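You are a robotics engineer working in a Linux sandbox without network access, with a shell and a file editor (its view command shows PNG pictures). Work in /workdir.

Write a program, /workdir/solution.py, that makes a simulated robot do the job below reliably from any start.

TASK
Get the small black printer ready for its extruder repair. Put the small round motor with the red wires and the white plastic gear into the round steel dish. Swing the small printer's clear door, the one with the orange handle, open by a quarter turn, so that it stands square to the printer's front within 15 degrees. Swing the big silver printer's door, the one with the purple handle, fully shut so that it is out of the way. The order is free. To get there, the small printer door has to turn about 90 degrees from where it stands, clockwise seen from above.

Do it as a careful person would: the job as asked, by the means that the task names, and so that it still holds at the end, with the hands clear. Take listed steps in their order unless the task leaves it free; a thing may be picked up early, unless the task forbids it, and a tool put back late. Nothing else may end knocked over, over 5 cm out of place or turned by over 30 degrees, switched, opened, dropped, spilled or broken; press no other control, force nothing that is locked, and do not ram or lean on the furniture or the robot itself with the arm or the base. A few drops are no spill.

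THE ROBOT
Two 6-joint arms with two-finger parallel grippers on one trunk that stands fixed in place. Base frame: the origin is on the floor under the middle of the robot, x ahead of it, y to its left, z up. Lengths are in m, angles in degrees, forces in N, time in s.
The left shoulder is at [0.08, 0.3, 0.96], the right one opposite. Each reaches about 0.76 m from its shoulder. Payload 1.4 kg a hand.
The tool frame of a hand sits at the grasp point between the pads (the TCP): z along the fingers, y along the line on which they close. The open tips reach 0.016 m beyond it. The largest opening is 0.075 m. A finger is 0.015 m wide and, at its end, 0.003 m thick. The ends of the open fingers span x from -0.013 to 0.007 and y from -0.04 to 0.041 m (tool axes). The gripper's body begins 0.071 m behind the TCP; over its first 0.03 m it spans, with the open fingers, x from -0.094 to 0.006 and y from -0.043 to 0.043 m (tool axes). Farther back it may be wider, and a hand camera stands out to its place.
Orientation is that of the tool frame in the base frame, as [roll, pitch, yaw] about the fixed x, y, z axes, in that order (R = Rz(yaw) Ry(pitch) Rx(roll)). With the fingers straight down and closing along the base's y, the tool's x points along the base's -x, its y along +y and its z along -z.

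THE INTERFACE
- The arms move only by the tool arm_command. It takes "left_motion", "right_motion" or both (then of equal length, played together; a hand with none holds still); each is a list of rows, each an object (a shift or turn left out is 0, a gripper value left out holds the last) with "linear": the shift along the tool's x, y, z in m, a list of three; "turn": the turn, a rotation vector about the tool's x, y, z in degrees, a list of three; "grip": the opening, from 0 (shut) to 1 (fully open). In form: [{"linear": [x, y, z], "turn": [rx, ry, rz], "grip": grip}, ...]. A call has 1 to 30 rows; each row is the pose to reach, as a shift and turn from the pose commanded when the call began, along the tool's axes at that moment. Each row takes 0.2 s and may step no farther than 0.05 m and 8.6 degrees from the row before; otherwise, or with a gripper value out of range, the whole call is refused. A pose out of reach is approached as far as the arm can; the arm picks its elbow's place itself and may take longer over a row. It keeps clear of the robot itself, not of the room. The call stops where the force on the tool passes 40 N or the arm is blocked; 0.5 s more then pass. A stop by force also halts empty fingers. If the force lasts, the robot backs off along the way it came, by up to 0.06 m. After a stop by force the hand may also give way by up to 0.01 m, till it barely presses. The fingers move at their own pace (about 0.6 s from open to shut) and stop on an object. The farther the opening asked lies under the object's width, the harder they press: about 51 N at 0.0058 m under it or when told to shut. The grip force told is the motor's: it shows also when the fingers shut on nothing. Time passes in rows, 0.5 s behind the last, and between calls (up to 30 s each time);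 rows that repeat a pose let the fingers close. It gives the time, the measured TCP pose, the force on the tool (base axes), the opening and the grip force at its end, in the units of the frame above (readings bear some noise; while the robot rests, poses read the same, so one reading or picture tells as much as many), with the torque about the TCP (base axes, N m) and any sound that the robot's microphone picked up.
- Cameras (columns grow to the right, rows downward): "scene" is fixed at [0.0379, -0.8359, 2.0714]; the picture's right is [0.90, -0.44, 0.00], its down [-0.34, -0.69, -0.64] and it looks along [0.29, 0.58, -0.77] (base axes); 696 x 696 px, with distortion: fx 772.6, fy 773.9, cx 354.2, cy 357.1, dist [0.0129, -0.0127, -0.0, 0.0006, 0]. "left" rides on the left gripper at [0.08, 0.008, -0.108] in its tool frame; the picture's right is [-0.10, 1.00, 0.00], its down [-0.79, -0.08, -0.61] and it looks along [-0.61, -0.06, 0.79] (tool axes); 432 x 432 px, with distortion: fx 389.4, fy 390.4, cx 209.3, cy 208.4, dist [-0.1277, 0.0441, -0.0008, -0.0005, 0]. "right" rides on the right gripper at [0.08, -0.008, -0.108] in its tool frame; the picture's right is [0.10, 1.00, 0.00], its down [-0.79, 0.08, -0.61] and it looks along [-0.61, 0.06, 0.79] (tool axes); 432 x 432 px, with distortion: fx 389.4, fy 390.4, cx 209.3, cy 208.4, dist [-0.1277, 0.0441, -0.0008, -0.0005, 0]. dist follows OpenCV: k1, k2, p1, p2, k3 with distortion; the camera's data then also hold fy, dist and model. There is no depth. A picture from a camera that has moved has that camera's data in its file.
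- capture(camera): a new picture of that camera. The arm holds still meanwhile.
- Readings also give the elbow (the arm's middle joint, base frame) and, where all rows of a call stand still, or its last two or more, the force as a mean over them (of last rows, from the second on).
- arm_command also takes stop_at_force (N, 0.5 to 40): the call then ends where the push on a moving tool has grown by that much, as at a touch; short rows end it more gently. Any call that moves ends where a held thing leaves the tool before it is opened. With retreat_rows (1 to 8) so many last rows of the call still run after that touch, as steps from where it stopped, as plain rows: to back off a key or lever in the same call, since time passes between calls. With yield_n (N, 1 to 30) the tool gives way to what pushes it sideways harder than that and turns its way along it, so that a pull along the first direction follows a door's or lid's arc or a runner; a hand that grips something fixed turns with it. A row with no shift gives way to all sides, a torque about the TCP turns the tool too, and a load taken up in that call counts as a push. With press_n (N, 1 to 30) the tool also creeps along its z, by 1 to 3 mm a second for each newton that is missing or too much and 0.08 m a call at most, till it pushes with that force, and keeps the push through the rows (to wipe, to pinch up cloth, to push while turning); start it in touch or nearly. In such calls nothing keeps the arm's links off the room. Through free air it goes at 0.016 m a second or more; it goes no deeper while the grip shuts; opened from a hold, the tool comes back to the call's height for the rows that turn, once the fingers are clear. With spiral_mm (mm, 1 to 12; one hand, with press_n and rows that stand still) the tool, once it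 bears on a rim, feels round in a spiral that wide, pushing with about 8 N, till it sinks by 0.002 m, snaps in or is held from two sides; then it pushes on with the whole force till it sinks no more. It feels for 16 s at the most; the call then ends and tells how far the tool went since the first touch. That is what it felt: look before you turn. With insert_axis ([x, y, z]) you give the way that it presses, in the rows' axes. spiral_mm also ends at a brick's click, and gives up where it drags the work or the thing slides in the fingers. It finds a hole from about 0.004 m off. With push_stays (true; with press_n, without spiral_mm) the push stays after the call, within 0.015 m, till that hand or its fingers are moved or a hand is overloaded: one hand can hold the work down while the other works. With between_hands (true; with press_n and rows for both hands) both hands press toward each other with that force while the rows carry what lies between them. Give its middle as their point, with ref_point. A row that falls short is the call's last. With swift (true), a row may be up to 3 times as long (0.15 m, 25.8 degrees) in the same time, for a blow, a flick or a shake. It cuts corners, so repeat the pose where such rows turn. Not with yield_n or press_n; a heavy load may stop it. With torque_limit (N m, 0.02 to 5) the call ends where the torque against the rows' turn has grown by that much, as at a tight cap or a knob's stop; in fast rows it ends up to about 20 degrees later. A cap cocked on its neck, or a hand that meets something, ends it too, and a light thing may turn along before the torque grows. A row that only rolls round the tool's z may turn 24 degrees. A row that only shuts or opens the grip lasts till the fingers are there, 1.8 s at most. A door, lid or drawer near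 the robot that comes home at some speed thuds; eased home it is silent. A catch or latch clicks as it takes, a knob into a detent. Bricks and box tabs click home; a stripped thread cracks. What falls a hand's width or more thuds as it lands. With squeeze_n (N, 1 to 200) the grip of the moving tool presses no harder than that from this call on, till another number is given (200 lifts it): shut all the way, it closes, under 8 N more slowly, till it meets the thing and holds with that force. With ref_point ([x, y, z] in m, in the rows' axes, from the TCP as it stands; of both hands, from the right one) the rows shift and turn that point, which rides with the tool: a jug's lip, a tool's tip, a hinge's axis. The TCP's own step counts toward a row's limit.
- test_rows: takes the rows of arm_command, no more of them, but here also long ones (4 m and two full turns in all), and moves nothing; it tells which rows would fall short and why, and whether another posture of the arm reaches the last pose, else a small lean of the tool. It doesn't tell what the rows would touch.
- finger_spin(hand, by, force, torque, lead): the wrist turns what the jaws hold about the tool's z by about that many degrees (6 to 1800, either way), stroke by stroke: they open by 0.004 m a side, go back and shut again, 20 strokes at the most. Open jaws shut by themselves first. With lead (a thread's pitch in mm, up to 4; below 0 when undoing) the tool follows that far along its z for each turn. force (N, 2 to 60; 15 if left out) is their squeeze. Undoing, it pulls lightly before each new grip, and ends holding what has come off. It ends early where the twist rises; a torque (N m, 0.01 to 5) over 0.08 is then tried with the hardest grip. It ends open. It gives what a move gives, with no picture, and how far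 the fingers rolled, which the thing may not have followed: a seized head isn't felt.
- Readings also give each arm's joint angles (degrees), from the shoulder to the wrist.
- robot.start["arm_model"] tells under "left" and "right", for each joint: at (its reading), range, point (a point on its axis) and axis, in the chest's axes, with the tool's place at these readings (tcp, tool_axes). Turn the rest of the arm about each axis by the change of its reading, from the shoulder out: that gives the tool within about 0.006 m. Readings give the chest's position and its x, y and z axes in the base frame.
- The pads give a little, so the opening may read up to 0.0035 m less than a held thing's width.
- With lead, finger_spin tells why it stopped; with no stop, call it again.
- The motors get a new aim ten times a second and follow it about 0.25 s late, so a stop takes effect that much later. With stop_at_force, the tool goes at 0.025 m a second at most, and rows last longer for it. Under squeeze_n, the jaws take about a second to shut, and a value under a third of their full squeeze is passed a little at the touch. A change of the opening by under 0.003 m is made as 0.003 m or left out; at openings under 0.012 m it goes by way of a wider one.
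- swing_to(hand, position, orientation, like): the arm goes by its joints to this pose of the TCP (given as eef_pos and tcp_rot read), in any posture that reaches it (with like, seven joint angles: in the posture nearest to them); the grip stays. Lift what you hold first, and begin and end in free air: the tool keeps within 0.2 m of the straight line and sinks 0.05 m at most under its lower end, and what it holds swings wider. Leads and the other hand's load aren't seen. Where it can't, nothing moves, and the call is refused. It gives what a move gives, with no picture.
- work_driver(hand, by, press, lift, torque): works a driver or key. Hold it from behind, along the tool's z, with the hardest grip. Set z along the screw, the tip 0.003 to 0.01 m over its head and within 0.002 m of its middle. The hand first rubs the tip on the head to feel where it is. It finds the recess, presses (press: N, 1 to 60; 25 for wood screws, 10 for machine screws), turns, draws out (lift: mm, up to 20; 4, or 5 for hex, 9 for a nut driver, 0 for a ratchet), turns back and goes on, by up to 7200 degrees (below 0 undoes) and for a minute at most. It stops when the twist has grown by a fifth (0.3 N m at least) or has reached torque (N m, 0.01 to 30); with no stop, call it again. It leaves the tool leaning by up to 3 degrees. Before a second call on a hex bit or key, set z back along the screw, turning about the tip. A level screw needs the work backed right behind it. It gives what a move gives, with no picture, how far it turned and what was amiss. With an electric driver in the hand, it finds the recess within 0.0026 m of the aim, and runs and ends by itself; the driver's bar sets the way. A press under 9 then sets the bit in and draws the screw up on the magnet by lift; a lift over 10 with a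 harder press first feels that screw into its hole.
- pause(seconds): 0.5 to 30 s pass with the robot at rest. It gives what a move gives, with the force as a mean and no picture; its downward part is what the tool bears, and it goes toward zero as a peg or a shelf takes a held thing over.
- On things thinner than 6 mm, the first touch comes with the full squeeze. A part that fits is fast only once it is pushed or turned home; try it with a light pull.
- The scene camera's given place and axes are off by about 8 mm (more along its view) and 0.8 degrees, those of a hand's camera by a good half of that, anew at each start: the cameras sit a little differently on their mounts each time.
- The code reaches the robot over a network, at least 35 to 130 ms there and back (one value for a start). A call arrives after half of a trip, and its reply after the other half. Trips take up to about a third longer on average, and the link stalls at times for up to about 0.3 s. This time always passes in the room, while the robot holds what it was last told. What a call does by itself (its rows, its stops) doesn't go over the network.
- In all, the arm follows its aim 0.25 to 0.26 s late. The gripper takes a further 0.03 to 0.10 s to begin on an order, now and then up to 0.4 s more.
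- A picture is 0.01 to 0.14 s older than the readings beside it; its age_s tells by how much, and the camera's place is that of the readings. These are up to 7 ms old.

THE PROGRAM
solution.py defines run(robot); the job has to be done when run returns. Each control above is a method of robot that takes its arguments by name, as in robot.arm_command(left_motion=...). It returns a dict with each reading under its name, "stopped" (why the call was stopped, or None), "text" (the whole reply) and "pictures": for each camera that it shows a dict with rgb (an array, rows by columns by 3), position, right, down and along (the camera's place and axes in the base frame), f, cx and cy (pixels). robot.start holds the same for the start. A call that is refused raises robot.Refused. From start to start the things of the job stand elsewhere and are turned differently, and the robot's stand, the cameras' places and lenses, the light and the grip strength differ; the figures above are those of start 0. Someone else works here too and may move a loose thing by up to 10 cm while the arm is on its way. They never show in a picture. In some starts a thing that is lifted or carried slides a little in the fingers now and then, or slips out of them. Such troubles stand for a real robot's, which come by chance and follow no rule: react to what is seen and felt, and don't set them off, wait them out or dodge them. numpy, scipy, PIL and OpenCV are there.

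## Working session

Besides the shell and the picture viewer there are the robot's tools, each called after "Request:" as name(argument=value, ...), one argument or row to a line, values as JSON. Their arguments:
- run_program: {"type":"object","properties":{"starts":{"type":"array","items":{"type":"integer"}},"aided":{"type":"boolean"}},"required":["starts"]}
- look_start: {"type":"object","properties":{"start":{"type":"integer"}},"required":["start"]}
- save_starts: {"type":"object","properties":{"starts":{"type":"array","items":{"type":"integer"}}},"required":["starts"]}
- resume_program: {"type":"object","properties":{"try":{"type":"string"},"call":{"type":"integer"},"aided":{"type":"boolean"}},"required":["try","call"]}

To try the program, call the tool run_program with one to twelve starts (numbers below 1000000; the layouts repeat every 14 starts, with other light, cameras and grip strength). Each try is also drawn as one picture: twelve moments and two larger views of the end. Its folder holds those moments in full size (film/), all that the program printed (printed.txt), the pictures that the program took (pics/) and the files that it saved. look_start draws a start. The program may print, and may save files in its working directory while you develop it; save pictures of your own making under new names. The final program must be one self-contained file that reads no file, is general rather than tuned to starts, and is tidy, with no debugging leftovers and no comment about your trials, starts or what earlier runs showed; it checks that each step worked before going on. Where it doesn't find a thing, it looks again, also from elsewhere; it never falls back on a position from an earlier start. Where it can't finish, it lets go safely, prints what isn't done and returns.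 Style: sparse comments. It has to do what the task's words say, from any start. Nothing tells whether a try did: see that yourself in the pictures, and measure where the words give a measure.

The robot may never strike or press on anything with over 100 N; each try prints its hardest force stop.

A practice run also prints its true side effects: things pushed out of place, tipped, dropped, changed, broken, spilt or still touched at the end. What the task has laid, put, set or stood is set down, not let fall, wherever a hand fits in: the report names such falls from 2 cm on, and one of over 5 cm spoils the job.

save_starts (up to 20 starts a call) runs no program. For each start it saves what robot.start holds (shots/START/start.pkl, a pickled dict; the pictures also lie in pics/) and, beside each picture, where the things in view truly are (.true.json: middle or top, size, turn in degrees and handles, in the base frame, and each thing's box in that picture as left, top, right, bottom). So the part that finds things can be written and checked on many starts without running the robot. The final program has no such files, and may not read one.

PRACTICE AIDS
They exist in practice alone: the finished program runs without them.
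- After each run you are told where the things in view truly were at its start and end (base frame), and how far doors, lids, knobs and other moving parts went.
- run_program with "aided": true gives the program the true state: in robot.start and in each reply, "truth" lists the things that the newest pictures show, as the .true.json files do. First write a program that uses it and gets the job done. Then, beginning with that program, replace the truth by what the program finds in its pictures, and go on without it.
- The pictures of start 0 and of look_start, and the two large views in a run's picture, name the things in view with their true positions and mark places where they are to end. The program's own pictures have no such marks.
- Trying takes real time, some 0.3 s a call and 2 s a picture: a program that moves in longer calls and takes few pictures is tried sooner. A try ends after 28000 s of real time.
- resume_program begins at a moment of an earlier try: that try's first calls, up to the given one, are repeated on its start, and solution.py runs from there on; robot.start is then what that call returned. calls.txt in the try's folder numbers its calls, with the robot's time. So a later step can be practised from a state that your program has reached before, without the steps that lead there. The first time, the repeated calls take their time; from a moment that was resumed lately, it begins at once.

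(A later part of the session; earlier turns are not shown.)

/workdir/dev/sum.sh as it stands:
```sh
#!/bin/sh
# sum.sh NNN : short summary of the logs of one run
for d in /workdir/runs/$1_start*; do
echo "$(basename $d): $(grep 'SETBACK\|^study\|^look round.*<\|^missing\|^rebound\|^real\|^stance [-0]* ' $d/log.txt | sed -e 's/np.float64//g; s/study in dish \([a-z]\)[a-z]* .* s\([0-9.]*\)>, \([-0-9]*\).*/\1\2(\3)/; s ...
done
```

Request:
run_program(
  starts=[29,30,33,35,36,37,39,40],
)

```text
start 29: the program ran to its end; ended at 199 s after 149 calls; force stops 0; side effects: none; picture: runs/015_start29/film.png
truly, at the start (base frame, m): small round motor middle [0.455, 0.083, 0.76], turned 102.0 degrees; steel parts dish middle [0.396, 0.233, 0.766], turned 41.0 degrees; white gear middle [0.258, 0.393, 0.757], turned 98.0 degrees; small printer door middle [0.762, 0.281, 1.002], turned to 0.0 degrees (shut 0.0, open 115.0); big printer door middle [0.682, -0.415, 1.038], turned to 70.0 degrees (shut 0.0, open 160.0); glue stick middle [0.414, 0.428, 0.798], turned -45.0 degrees; label maker power button middle [0.569, 0.354, 0.79], slid to -0.0 (shut 0.0, open 0.002); label maker middle [0.582, 0.322, 0.775], turned -31.0 degrees; printed block middle [0.417, 0.502, 0.76], turned -45.0 degrees; label maker print button middle [0.617, 0.325, 0.79], slid to -0.0 (shut 0.0, open 0.002); filament end middle [0.349, 0.498, 0.752], turned -37.0 degrees; steel drive gear middle [0.586, 0.171, 0.754], turned -15.0 degrees; printer print button middle [0.64, -0.223, 0.796], slid to -0.0 (shut 0.0, open 0.002); printer heat button middle [0.654, -0.237, 0.796], slid to -0.0 (shut 0.0, open 0.002); purple spacer middle [0.62, 0.17, 0.753], turned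 -3.0 degrees; printed block middle [0.361, 0.559, 0.76], turned -45.0 degrees
truly, at the end (base frame, m): small round motor middle [0.391, 0.232, 0.771], turned 79.0 degrees; steel parts dish middle [0.394, 0.234, 0.766], turned 40.0 degrees; white gear middle [0.374, 0.232, 0.768], turned 18.0 degrees; small printer door middle [0.582, 0.276, 1.002], turned to 89.5 degrees (shut 0.0, open 115.0); big printer door middle [0.697, -0.22, 1.038], turned to 0.0 degrees (shut 0.0, open 160.0); glue stick middle [0.414, 0.428, 0.798], turned -45.0 degrees; filament end middle [0.349, 0.498, 0.752], turned -37.0 degrees; printed block middle [0.417, 0.502, 0.76], turned -45.0 degrees; printed block middle [0.361, 0.559, 0.76], turned -45.0 degrees; label maker power button middle [0.569, 0.354, 0.79], slid to -0.0 (shut 0.0, open 0.002); label maker middle [0.582, 0.322, 0.775], turned -31.0 degrees; threaded rod middle [0.643, -0.102, 0.95], turned to -0.0 degrees (shut 0.0, open 360.0); press handle middle [0.312, 0.708, 0.954], slid to -0.0 (shut 0.0, open 0.058); label maker print button middle [0.617, 0.325, 0.79], slid to -0.0 (shut 0.0, open 0.002); printer print button middle [0.64, -0.223, 0.796], slid to -0.0 (shut 0.0, open 0.002); pliers middle [0.218, 0.612, 0.758], turned -41.0 degrees
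truly, parts that move: small printer door turns from 0 (shut) to 115 (open) degrees: 0 at the start, 0 to 89.5 on the way, 89.5 at the end; big printer door turns from 0 (shut) to 160 (open) degrees: 70 at the start, -0 to 70.1 on the way, 0 at the end; label maker power button slides from 0 (shut) to 2 (open) mm: -0 at the start, -0 to -0 on the way, -0 at the end; label maker print button slides from 0 (shut) to 2 (open) mm: -0 at the start, -0 to -0 on the way, -0 at the end; printer print button slides from 0 (shut) to 2 (open) mm: -0 at the start, -0 to -0 on the way, -0 at the end; printer heat button slides from 0 (shut) to 2 (open) mm: -0 at the start, -0 to -0 on the way, -0 at the end; printer home button slides from 0 (shut) to 2 (open) mm: -0 at the start, -0 to -0 on the way, -0 at the end; press handle slides from 0 (shut) to 58 (open) mm: -0 at the start, -0 to -0 on the way, -0 at the end

start 30: the program ran to its end; ended at 214 s after 151 calls; force stops 0; side effects: none; picture: runs/015_start30/film.png
truly, at the start (base frame, m): small round motor middle [0.425, 0.129, 0.76], turned -143.0 degrees; steel parts dish middle [0.32, 0.186, 0.766], turned -140.0 degrees; white gear middle [0.253, 0.49, 0.757], turned 116.0 degrees; small printer door middle [0.727, 0.316, 1.002], turned to 0.0 degrees (shut 0.0, open 115.0); big printer door middle [0.646, -0.379, 1.038], turned to 70.0 degrees (shut 0.0, open 160.0); glue stick middle [0.378, 0.463, 0.798], turned -45.0 degrees; label maker power button middle [0.533, 0.389, 0.79], slid to -0.0 (shut 0.0, open 0.002); label maker middle [0.547, 0.357, 0.775], turned -31.0 degrees; label maker print button middle [0.582, 0.36, 0.79], slid to -0.0 (shut 0.0, open 0.002); steel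 drive gear middle [0.551, 0.206, 0.754], turned -15.0 degrees; steel pin middle [0.554, 0.186, 0.751], turned -25.0 degrees; steel pin middle [0.547, 0.173, 0.751], turned -55.0 degrees; purple spacer middle [0.584, 0.205, 0.753], turned -3.0 degrees; printer print button middle [0.604, -0.188, 0.796], slid to -0.0 (shut 0.0, open 0.002); printer heat button middle [0.619, -0.202, 0.796], slid to -0.0 (shut 0.0, open 0.002); 10 mm screw middle [0.537, 0.126, 0.752], turned -59.0 degrees
truly, at the end (base frame, m): small round motor middle [0.321, 0.18, 0.771], turned 175.0 degrees; steel parts dish middle [0.32, 0.186, 0.766], turned -140.0 degrees; white gear middle [0.329, 0.224, 0.768], turned 6.0 degrees; small printer door middle [0.544, 0.315, 1.002], turned to 91.7 degrees (shut 0.0, open 115.0); big printer door middle [0.662, -0.185, 1.038], turned to 0.0 degrees (shut 0.0, open 160.0); glue stick middle [0.378, 0.463, 0.798], turned -45.0 degrees; filament end middle [0.314, 0.534, 0.752], turned -37.0 degrees; label maker power button middle [0.533, 0.389, 0.79], slid to -0.0 (shut 0.0, open 0.002); printed block middle [0.382, 0.537, 0.76], turned -45.0 degrees; printer print button middle [0.604, -0.188, 0.796], slid to -0.0 (shut 0.0, open 0.002); threaded rod middle [0.607, -0.067, 0.95], turned to -0.0 degrees (shut 0.0, open 360.0); printer heat button middle [0.619, -0.202, 0.796], slid to -0.0 (shut 0.0, open 0.002); label maker middle [0.547, 0.357, 0.775], turned -31.0 degrees; printer home button middle [0.633, -0.215, 0.796], slid to -0.0 (shut 0.0, open 0.002); label maker print button middle [0.582, 0.36, 0.79], slid to -0.0 (shut 0.0, open 0.002); printed block middle [0.325, 0.594, 0.76], turned -45.0 degrees
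truly, parts that move: small printer door turns from 0 (shut) to 115 (open) degrees: 0 at the start, 0 to 91.7 on the way, 91.7 at the end; big printer door turns from 0 (shut) to 160 (open) degrees: 70 at the start, -0 to 70.6 on the way, 0 at the end; label maker power button slides from 0 (shut) to 2 (open) mm: -0 at the start, -0 to -0 on the way, -0 at the end; label maker print button slides from 0 (shut) to 2 (open) mm: -0 at the start, -0 to -0 on the way, -0 at the end; printer print button slides from 0 (shut) to 2 (open) mm: -0 at the start, -0 to -0 on the way, -0 at the end; printer heat button slides from 0 (shut) to 2 (open) mm: -0 at the start, -0 to -0 on the way, -0 at the end; printer home button slides from 0 (shut) to 2 (open) mm: -0 at the start, -0 to -0 on the way, -0 at the end; large brass insert slides from 0 (shut) to 6 (open) mm: 0 at the start, 0 to 0 on the way, 0 at the end

start 33: the program ran to its end; ended at 287 s after 177 calls; force stops 1, the hardest at 40 N; side effects: none; picture: runs/015_start33/film.png
truly, at the start (base frame, m): small round motor middle [0.464, 0.023, 0.76], turned 85.0 degrees; steel parts dish middle [0.308, 0.176, 0.766], turned 156.0 degrees; white gear middle [0.297, 0.4, 0.757], turned 134.0 degrees; small printer door middle [0.762, 0.21, 1.002], turned to 0.0 degrees (shut 0.0, open 115.0); big printer door middle [0.682, -0.485, 1.038], turned to 70.0 degrees (shut 0.0, open 160.0); glue stick middle [0.414, 0.357, 0.798], turned -45.0 degrees; large brass insert middle [0.417, 0.431, 0.772], slid to 0.0 (shut 0.0, open 0.006); printed block middle [0.417, 0.431, 0.76], turned -45.0 degrees; filament end middle [0.349, 0.428, 0.752], turned -37.0 degrees; label maker power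 button middle [0.569, 0.283, 0.79], slid to -0.0 (shut 0.0, open 0.002); printed block middle [0.361, 0.488, 0.76], turned -45.0 degrees; label maker middle [0.582, 0.251, 0.775], turned -31.0 degrees; label maker print button middle [0.617, 0.254, 0.79], slid to -0.0 (shut 0.0, open 0.002); printer print button middle [0.64, -0.294, 0.796], slid to -0.0 (shut 0.0, open 0.002); printer heat button middle [0.654, -0.308, 0.796], slid to -0.0 (shut 0.0, open 0.002); failed print middle [0.426, 0.55, 0.756], turned -70.0 degrees
truly, at the end (base frame, m): steel parts dish middle [0.307, 0.176, 0.766], turned 155.0 degrees; small printer door middle [0.582, 0.206, 1.002], turned to 89.9 degrees (shut 0.0, open 115.0); big printer door middle [0.697, -0.291, 1.038], turned to 0.0 degrees (shut 0.0, open 160.0); glue stick middle [0.414, 0.357, 0.798], turned -45.0 degrees; filament end middle [0.349, 0.428, 0.752], turned -37.0 degrees; printed block middle [0.417, 0.431, 0.76], turned -45.0 degrees; printed block middle [0.361, 0.488, 0.76], turned -45.0 degrees; press handle middle [0.312, 0.637, 0.954], slid to -0.0 (shut 0.0, open 0.058); pliers middle [0.218, 0.542, 0.758], turned -41.0 degrees; printer print button middle [0.64, -0.294, 0.796], slid to -0.0 (shut 0.0, open 0.002); failed print middle [0.426, 0.55, 0.756], turned -70.0 degrees; printer heat button middle [0.654, -0.308, 0.796], slid to -0.0 (shut 0.0, open 0.002); brass standoff middle [0.536, -0.105, 0.752], turned -113.0 degrees; 16 mm screw middle [0.52, -0.071, 0.752], turned -22.0 degrees; iron's lead middle [0.315, 0.702, 0.972]; printer home button middle [0.669, -0.321, 0.796], slid to -0.0 (shut 0.0, open 0.002)
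truly, parts that move: small printer door turns from 0 (shut) to 115 (open) degrees: 0 at the start, 0 to 89.9 on the way, 89.9 at the end; big printer door turns from 0 (shut) to 160 (open) degrees: 70 at the start, -0 to 70.7 on the way, 0 at the end; large brass insert slides from 0 (shut) to 6 (open) mm: 0 at the start, 0 to 0 on the way, 0 at the end; label maker power button slides from 0 (shut) to 2 (open) mm: -0 at the start, -0 to -0 on the way, -0 at the end; label maker print button slides from 0 (shut) to 2 (open) mm: -0 at the start, -0 to -0 on the way, -0 at the end; printer print button slides from 0 (shut) to 2 (open) mm: -0 at the start, -0 to -0 on the way, -0 at the end; printer heat button slides from 0 (shut) to 2 (open) mm: -0 at the start, -0 to -0 on the way, -0 at the end; press handle slides from 0 (shut) to 58 (open) mm: -0 at the start, -0 to -0 on the way, -0 at the end

start 35: the program ran to its end; ended at 229 s after 159 calls; force stops 0; side effects: none; picture: runs/015_start35/film.png
truly, at the start (base frame, m): small round motor middle [0.465, 0.047, 0.76], turned -146.0 degrees; steel parts dish middle [0.375, 0.127, 0.766], turned -135.0 degrees; white gear middle [0.401, 0.263, 0.757], turned -33.0 degrees; small printer door middle [0.762, 0.21, 1.002], turned to 0.0 degrees (shut 0.0, open 115.0); big printer door middle [0.682, -0.485, 1.038], turned to 70.0 degrees (shut 0.0, open 160.0); glue stick middle [0.414, 0.357, 0.798], turned -45.0 degrees; large brass insert middle [0.417, 0.431, 0.772], slid to 0.0 (shut 0.0, open 0.006); printed block middle [0.417, 0.431, 0.76], turned -45.0 degrees; filament end middle [0.349, 0.428, 0.752], turned -37.0 degrees; label maker power button middle [0.569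, 0.283, 0.79], slid to -0.0 (shut 0.0, open 0.002); printed block middle [0.361, 0.488, 0.76], turned -45.0 degrees; label maker middle [0.582, 0.251, 0.775], turned -31.0 degrees; label maker print button middle [0.617, 0.254, 0.79], slid to -0.0 (shut 0.0, open 0.002); printer print button middle [0.64, -0.294, 0.796], slid to -0.0 (shut 0.0, open 0.002); brass standoff middle [0.536, -0.105, 0.752], turned -113.0 degrees; printer heat button middle [0.654, -0.308, 0.796], slid to -0.0 (shut 0.0, open 0.002)
truly, at the end (base frame, m): small round motor middle [0.379, 0.128, 0.771], turned -147.0 degrees; steel parts dish middle [0.375, 0.127, 0.766], turned -135.0 degrees; white gear middle [0.397, 0.103, 0.768], turned -33.0 degrees; small printer door middle [0.583, 0.205, 1.002], turned to 89.5 degrees (shut 0.0, open 115.0); big printer door middle [0.697, -0.291, 1.038], turned to 0.0 degrees (shut 0.0, open 160.0); glue stick middle [0.414, 0.357, 0.798], turned -45.0 degrees; filament end middle [0.349, 0.428, 0.752], turned -37.0 degrees; printed block middle [0.417, 0.431, 0.76], turned -45.0 degrees; printed block middle [0.361, 0.488, 0.76], turned -45.0 degrees; press handle middle [0.312, 0.637, 0.954], slid to -0.0 (shut 0.0, open 0.058); threaded rod middle [0.643, -0.173, 0.95], turned to -0.0 degrees (shut 0.0, open 360.0); pliers middle [0.218, 0.542, 0.758], turned -41.0 degrees; label maker power button middle [0.569, 0.283, 0.79], slid to -0.0 (shut 0.0, open 0.002); failed print middle [0.426, 0.55, 0.756], turned -70.0 degrees; printer print button middle [0.64, -0.294, 0.796], slid to -0.0 (shut 0.0, open 0.002); brass standoff middle [0.536, -0.105, 0.752], turned -113.0 degrees
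truly, parts that move: small printer door turns from 0 (shut) to 115 (open) degrees: 0 at the start, 0 to 89.5 on the way, 89.5 at the end; big printer door turns from 0 (shut) to 160 (open) degrees: 70 at the start, -0 to 70.8 on the way, 0 at the end; large brass insert slides from 0 (shut) to 6 (open) mm: 0 at the start, 0 to 0 on the way, 0 at the end; label maker power button slides from 0 (shut) to 2 (open) mm: -0 at the start, -0 to -0 on the way, -0 at the end; label maker print button slides from 0 (shut) to 2 (open) mm: -0 at the start, -0 to -0 on the way, -0 at the end; printer print button slides from 0 (shut) to 2 (open) mm: -0 at the start, -0 to -0 on the way, -0 at the end; printer heat button slides from 0 (shut) to 2 (open) mm: -0 at the start, -0 to -0 on the way, -0 at the end; press handle slides from 0 (shut) to 58 (open) mm: -0 at the start, -0 to -0 on the way, -0 at the end

start 36: the program ran to its end; ended at 194 s after 148 calls; force stops 0; side effects: none; picture: runs/015_start36/film.png
truly, at the start (base frame, m): small round motor middle [0.421, 0.071, 0.76], turned 91.0 degrees; steel parts dish middle [0.322, 0.238, 0.766], turned 156.0 degrees; white gear middle [0.223, 0.344, 0.757], turned 115.0 degrees; small printer door middle [0.762, 0.281, 1.002], turned to 0.0 degrees (shut 0.0, open 115.0); big printer door middle [0.682, -0.415, 1.038], turned to 70.0 degrees (shut 0.0, open 160.0); glue stick middle [0.414, 0.428, 0.798], turned -45.0 degrees; label maker power button middle [0.569, 0.354, 0.79], slid to -0.0 (shut 0.0, open 0.002); label maker middle [0.582, 0.322, 0.775], turned -31.0 degrees; printed block middle [0.417, 0.502, 0.76], turned -45.0 degrees; label maker print button middle [0.617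, 0.325, 0.79], slid to -0.0 (shut 0.0, open 0.002); steel drive gear middle [0.586, 0.171, 0.754], turned -15.0 degrees; printer print button middle [0.64, -0.223, 0.796], slid to -0.0 (shut 0.0, open 0.002); printer heat button middle [0.654, -0.237, 0.796], slid to -0.0 (shut 0.0, open 0.002); printer home button middle [0.669, -0.251, 0.796], slid to -0.0 (shut 0.0, open 0.002); purple spacer middle [0.62, 0.17, 0.753], turned -3.0 degrees; printed block middle [0.361, 0.559, 0.76], turned -45.0 degrees
truly, at the end (base frame, m): small round motor middle [0.318, 0.236, 0.771], turned 71.0 degrees; steel parts dish middle [0.322, 0.238, 0.766], turned 156.0 degrees; white gear middle [0.291, 0.246, 0.768], turned 175.0 degrees; small printer door middle [0.583, 0.275, 1.002], turned to 89.0 degrees (shut 0.0, open 115.0); big printer door middle [0.697, -0.22, 1.038], turned to 0.0 degrees (shut 0.0, open 160.0); glue stick middle [0.414, 0.428, 0.798], turned -45.0 degrees; printed block middle [0.417, 0.502, 0.76], turned -45.0 degrees; printed block middle [0.361, 0.559, 0.76], turned -45.0 degrees; label maker power button middle [0.569, 0.354, 0.79], slid to -0.0 (shut 0.0, open 0.002); threaded rod middle [0.643, -0.102, 0.95], turned to -0.0 degrees (shut 0.0, open 360.0); printer print button middle [0.64, -0.223, 0.796], slid to -0.0 (shut 0.0, open 0.002); printer heat button middle [0.654, -0.237, 0.796], slid to -0.0 (shut 0.0, open 0.002); label maker middle [0.582, 0.322, 0.775], turned -31.0 degrees; label maker print button middle [0.617, 0.325, 0.79], slid to -0.0 (shut 0.0, open 0.002); printer home button middle [0.669, -0.251, 0.796], slid to -0.0 (shut 0.0, open 0.002); press handle middle [0.312, 0.708, 0.954], slid to -0.0 (shut 0.0, open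 0.058)
truly, parts that move: small printer door turns from 0 (shut) to 115 (open) degrees: 0 at the start, 0 to 89 on the way, 89 at the end; big printer door turns from 0 (shut) to 160 (open) degrees: 70 at the start, 0 to 71.1 on the way, 0 at the end; label maker power button slides from 0 (shut) to 2 (open) mm: -0 at the start, -0 to -0 on the way, -0 at the end; label maker print button slides from 0 (shut) to 2 (open) mm: -0 at the start, -0 to -0 on the way, -0 at the end; printer print button slides from 0 (shut) to 2 (open) mm: -0 at the start, -0 to -0 on the way, -0 at the end; printer heat button slides from 0 (shut) to 2 (open) mm: -0 at the start, -0 to -0 on the way, -0 at the end; printer home button slides from 0 (shut) to 2 (open) mm: -0 at the start, -0 to -0 on the way, -0 at the end; press handle slides from 0 (shut) to 58 (open) mm: -0 at the start, -0 to -0 on the way, -0 at the end

start 37: the program ran to its end; ended at 214 s after 157 calls; force stops 0; side effects: none; picture: runs/015_start37/film.png
truly, at the start (base frame, m): small round motor middle [0.38, 0.113, 0.76], turned 141.0 degrees; steel parts dish middle [0.354, 0.24, 0.766], turned -45.0 degrees; white gear middle [0.283, 0.353, 0.757], turned 169.0 degrees; small printer door middle [0.691, 0.281, 1.002], turned to 0.0 degrees (shut 0.0, open 115.0); big printer door middle [0.611, -0.415, 1.038], turned to 70.0 degrees (shut 0.0, open 160.0); label maker power button middle [0.498, 0.354, 0.79], slid to -0.0 (shut 0.0, open 0.002); glue stick middle [0.343, 0.428, 0.798], turned -45.0 degrees; label maker middle [0.511, 0.322, 0.775], turned -31.0 degrees; label maker print button middle [0.547, 0.325, 0.79], slid to -0.0 (shut 0.0, open 0.002); printer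 print button middle [0.569, -0.223, 0.796], slid to -0.0 (shut 0.0, open 0.002); printer heat button middle [0.583, -0.237, 0.796], slid to -0.0 (shut 0.0, open 0.002); steel drive gear middle [0.515, 0.171, 0.754], turned -15.0 degrees; printer home button middle [0.598, -0.251, 0.796], slid to -0.0 (shut 0.0, open 0.002); 6 mm screw middle [0.484, 0.13, 0.752], turned -9.0 degrees; printer bed button middle [0.613, -0.264, 0.796], slid to -0.0 (shut 0.0, open 0.002); steel pin middle [0.519, 0.151, 0.751], turned -25.0 degrees
truly, at the end (base frame, m): small printer door middle [0.511, 0.276, 1.002], turned to 89.7 degrees (shut 0.0, open 115.0); big printer door middle [0.627, -0.22, 1.038], turned to 0.0 degrees (shut 0.0, open 160.0); glue stick middle [0.343, 0.428, 0.798], turned -45.0 degrees; printed block middle [0.346, 0.502, 0.76], turned -45.0 degrees; filament end middle [0.278, 0.498, 0.752], turned -37.0 degrees; threaded rod middle [0.572, -0.102, 0.95], turned to -0.0 degrees (shut 0.0, open 360.0); printer print button middle [0.569, -0.223, 0.796], slid to -0.0 (shut 0.0, open 0.002); printer heat button middle [0.583, -0.237, 0.796], slid to -0.0 (shut 0.0, open 0.002); label maker middle [0.511, 0.322, 0.775], turned -31.0 degrees; printer home button middle [0.598, -0.251, 0.796], slid to -0.0 (shut 0.0, open 0.002); printed block middle [0.29, 0.559, 0.76], turned -45.0 degrees; printer bed button middle [0.613, -0.264, 0.796], slid to -0.0 (shut 0.0, open 0.002); printer light button middle [0.627, -0.278, 0.796], slid to -0.0 (shut 0.0, open 0.002); press handle middle [0.241, 0.708, 0.954], slid to -0.0 (shut 0.0, open 0.058); failed print middle [0.355, 0.621, 0.756], turned -70.0 degrees; filament spool middle [0.61, 0.56, 0.904], turned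 -97.0 degrees
truly, parts that move: small printer door turns from 0 (shut) to 115 (open) degrees: 0 at the start, 0 to 89.7 on the way, 89.7 at the end; big printer door turns from 0 (shut) to 160 (open) degrees: 70 at the start, -0 to 70.7 on the way, 0 at the end; label maker power button slides from 0 (shut) to 2 (open) mm: -0 at the start, -0 to -0 on the way, -0 at the end; label maker print button slides from 0 (shut) to 2 (open) mm: -0 at the start, -0 to -0 on the way, -0 at the end; printer print button slides from 0 (shut) to 2 (open) mm: -0 at the start, -0 to -0 on the way, -0 at the end; printer heat button slides from 0 (shut) to 2 (open) mm: -0 at the start, -0 to -0 on the way, -0 at the end; printer home button slides from 0 (shut) to 2 (open) mm: -0 at the start, -0 to -0 on the way, -0 at the end; printer bed button slides from 0 (shut) to 2 (open) mm: -0 at the start, -0 to -0 on the way, -0 at the end

start 39: the program ran to its end; ended at 203 s after 151 calls; force stops 0; side effects: none; picture: runs/015_start39/film.png
truly, at the start (base frame, m): small round motor middle [0.485, 0.118, 0.76], turned -93.0 degrees; steel parts dish middle [0.424, 0.24, 0.766], turned -45.0 degrees; white gear middle [0.328, 0.303, 0.757], turned 92.0 degrees; small printer door middle [0.762, 0.281, 1.002], turned to 0.0 degrees (shut 0.0, open 115.0); big printer door middle [0.682, -0.415, 1.038], turned to 70.0 degrees (shut 0.0, open 160.0); glue stick middle [0.414, 0.428, 0.798], turned -45.0 degrees; label maker power button middle [0.569, 0.354, 0.79], slid to -0.0 (shut 0.0, open 0.002); label maker middle [0.582, 0.322, 0.775], turned -31.0 degrees; printed block middle [0.417, 0.502, 0.76], turned -45.0 degrees; label maker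 print button middle [0.617, 0.325, 0.79], slid to -0.0 (shut 0.0, open 0.002); printer print button middle [0.64, -0.223, 0.796], slid to -0.0 (shut 0.0, open 0.002); printer heat button middle [0.654, -0.237, 0.796], slid to -0.0 (shut 0.0, open 0.002); printer home button middle [0.669, -0.251, 0.796], slid to -0.0 (shut 0.0, open 0.002); printed block middle [0.361, 0.559, 0.76], turned -45.0 degrees; purple spacer middle [0.62, 0.17, 0.753], turned -3.0 degrees; 12 mm screw middle [0.524, 0.066, 0.752], turned -163.0 degrees
truly, at the end (base frame, m): small round motor middle [0.431, 0.236, 0.771], turned -101.0 degrees; steel parts dish middle [0.424, 0.24, 0.766], turned -45.0 degrees; white gear middle [0.456, 0.234, 0.768], turned 13.0 degrees; small printer door middle [0.587, 0.272, 1.002], turned to 86.7 degrees (shut 0.0, open 115.0); big printer door middle [0.697, -0.22, 1.038], turned to 0.0 degrees (shut 0.0, open 160.0); glue stick middle [0.414, 0.428, 0.798], turned -45.0 degrees; printed block middle [0.417, 0.502, 0.76], turned -45.0 degrees; printed block middle [0.361, 0.559, 0.76], turned -45.0 degrees; label maker power button middle [0.569, 0.354, 0.79], slid to -0.0 (shut 0.0, open 0.002); threaded rod middle [0.643, -0.102, 0.95], turned to -0.0 degrees (shut 0.0, open 360.0); press handle middle [0.312, 0.708, 0.954], slid to -0.0 (shut 0.0, open 0.058); printer print button middle [0.64, -0.223, 0.796], slid to -0.0 (shut 0.0, open 0.002); pliers middle [0.218, 0.612, 0.758], turned -41.0 degrees; label maker middle [0.582, 0.322, 0.775], turned -31.0 degrees; printer heat button middle [0.654, -0.237, 0.796], slid to -0.0 (shut 0.0, open 0.002); printer home button middle [0.669, -0.251, 0.796], slid to -0.0 (shut 0.0, open 0.002)
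truly, parts that move: small printer door turns from 0 (shut) to 115 (open) degrees: 0 at the start, 0 to 86.7 on the way, 86.7 at the end; big printer door turns from 0 (shut) to 160 (open) degrees: 70 at the start, 0 to 70.6 on the way, 0 at the end; label maker power button slides from 0 (shut) to 2 (open) mm: -0 at the start, -0 to -0 on the way, -0 at the end; label maker print button slides from 0 (shut) to 2 (open) mm: -0 at the start, -0 to -0 on the way, -0 at the end; printer print button slides from 0 (shut) to 2 (open) mm: -0 at the start, -0 to -0 on the way, -0 at the end; printer heat button slides from 0 (shut) to 2 (open) mm: -0 at the start, -0 to -0 on the way, -0 at the end; printer home button slides from 0 (shut) to 2 (open) mm: -0 at the start, -0 to -0 on the way, -0 at the end; press handle slides from 0 (shut) to 58 (open) mm: -0 at the start, -0 to -0 on the way, -0 at the end

start 40: the program ran to its end; ended at 211 s after 149 calls; force stops 0; side effects: none; picture: runs/015_start40/film.png
truly, at the start (base frame, m): small round motor middle [0.444, 0.148, 0.76], turned -32.0 degrees; steel parts dish middle [0.424, 0.311, 0.766], turned -45.0 degrees; white gear middle [0.279, 0.416, 0.757], turned 61.0 degrees; small printer door middle [0.762, 0.352, 1.002], turned to 0.0 degrees (shut 0.0, open 115.0); big printer door middle [0.682, -0.344, 1.038], turned to 70.0 degrees (shut 0.0, open 160.0); glue stick middle [0.414, 0.499, 0.798], turned -45.0 degrees; 6 mm screw middle [0.555, 0.201, 0.752], turned -9.0 degrees; steel drive gear middle [0.586, 0.241, 0.754], turned -15.0 degrees; steel pin middle [0.582, 0.208, 0.751], turned -55.0 degrees; steel pin middle [0.59, 0.221, 0.751], turned -25.0 degrees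; steel pin middle [0.59, 0.214, 0.751], turned -31.0 degrees; label maker middle [0.582, 0.393, 0.775], turned -31.0 degrees; label maker print button middle [0.617, 0.395, 0.79], slid to -0.0 (shut 0.0, open 0.002); 3 mm screw middle [0.517, 0.112, 0.752], turned 36.0 degrees; 11 mm screw middle [0.53, 0.118, 0.752], turned -24.0 degrees; 12 mm screw middle [0.521, 0.109, 0.752], turned 69.0 degrees
truly, at the end (base frame, m): small round motor middle [0.43, 0.314, 0.771], turned -55.0 degrees; steel parts dish middle [0.424, 0.311, 0.766], turned -45.0 degrees; white gear middle [0.445, 0.337, 0.768], turned 49.0 degrees; small printer door middle [0.583, 0.346, 1.002], turned to 89.3 degrees (shut 0.0, open 115.0); big printer door middle [0.697, -0.149, 1.038], turned to 0.0 degrees (shut 0.0, open 160.0); glue stick middle [0.414, 0.499, 0.798], turned -45.0 degrees; printed block middle [0.417, 0.573, 0.76], turned -45.0 degrees; label maker middle [0.582, 0.393, 0.775], turned -31.0 degrees; printer print button middle [0.64, -0.153, 0.796], slid to -0.0 (shut 0.0, open 0.002); printer heat button middle [0.654, -0.166, 0.796], slid to -0.0 (shut 0.0, open 0.002); threaded rod middle [0.643, -0.032, 0.95], turned to -0.0 degrees (shut 0.0, open 360.0); purple spacer middle [0.62, 0.24, 0.753], turned -3.0 degrees; printer light button middle [0.698, -0.207, 0.796], slid to -0.0 (shut 0.0, open 0.002); press handle middle [0.312, 0.778, 0.954], slid to -0.0 (shut 0.0, open 0.058); 50 mm screw middle [0.612, 0.145, 0.752], turned -131.0 degrees; failed print middle [0.426, 0.692, 0.756], turned -70.0 degrees
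truly, parts that move: small printer door turns from 0 (shut) to 115 (open) degrees: 0 at the start, 0 to 89.3 on the way, 89.3 at the end; big printer door turns from 0 (shut) to 160 (open) degrees: 70 at the start, 0 to 70.5 on the way, 0 at the end; label maker print button slides from 0 (shut) to 2 (open) mm: -0 at the start, -0 to -0 on the way, -0 at the end; printer home button slides from 0 (shut) to 2 (open) mm: -0 at the start, -0 to -0 on the way, -0 at the end; printer bed button slides from 0 (shut) to 2 (open) mm: -0 at the start, -0 to -0 on the way, -0 at the end; printer light button slides from 0 (shut) to 2 (open) mm: -0 at the start, -0 to -0 on the way, -0 at the end; press handle slides from 0 (shut) to 58 (open) mm: -0 at the start, -0 to -0 on the way, -0 at the end; threaded rod turns from 0 (shut) to 360 (open) degrees: -0 at the start, -0 to -0 on the way, -0 at the end
```

```bash
cd /workdir && ls dev runs | head -150 && dev/sum.sh 015
```

```text
dev:
ba.py
base.py
cam.py
debug.py
fing.py
kin.py
mk.sh
mont.py
off.py
old
p1_core.py
p2_vision.py
p3_arm.py
p4_bench.py
p5_doors.py
p6_run.py
show.sh
sum.sh
t1.py
t2.py
t3.py
t4.py
t5.py
t6.py
t7.py
t8.py
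t9.py

runs:
002_start0
003_start0
003_start11
004_start0
005_start11
005_start12
005_start7
005_start9
006_start10
006_start4
007_start10
007_start8
008_start0
009_start3
009_start9
010_start20
010_start21
010_start9
011_start0
011_start1
011_start11
011_start2
011_start3
011_start5
011_start6
011_start7
012_start14
012_start15
012_start16
012_start17
012_start18
012_start19
013_start0
013_start3
014_start1
014_start10
014_start2
014_start4
014_start6
014_start8
015_start29
015_start30
015_start33
015_start35
015_start36
015_start37
015_start39
015_start40
015_start29: m0.55(6) g0.55(-1) m0.56(0)  missing 1.5 rebound -1.4 rt 355 
015_start30: m0.48(8) g0.80(2) m0.47(4)  missing -1.3 rebound -1.5 rt 384 
015_start33: m0.40(7) Fm0.42@6 g0.47(-2) Fg0.51@112 m0.42(6) Fm0.44@6  missing 5.2 SETBACK the right arm was stopped: stopped in row 3 (right hand): the force on the tool passed its limit at 40 SETBACK a move of the right arm was refused: row 1 steps farther than a row can; nothing moved rebound 4.5 rt 580 
015_start35: m0.50(7) g0.51(3) Fg0.41@112 m0.50(3) stance 0 -5 -5  missing 2.8 rebound 4.4 rt 405 
015_start36: m0.55(7) g0.57(4) m0.58(-1)  missing 1.7 rebound 4.6 rt 327 
015_start37: SETBACK the motor is not where it was m0.51(10) g0.57(2) m0.51(0)  missing 0.6 rebound 1.0 rt 373 
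015_start39: m0.58(9) g0.62(3) m0.56(-1) stance 0 -5 -5  missing 4.5 rebound 0.1 rt 361 
015_start40: m0.57(5) g0.70(4) m0.59(1)  missing 2.8 rebound 0.4 rt 375 
```

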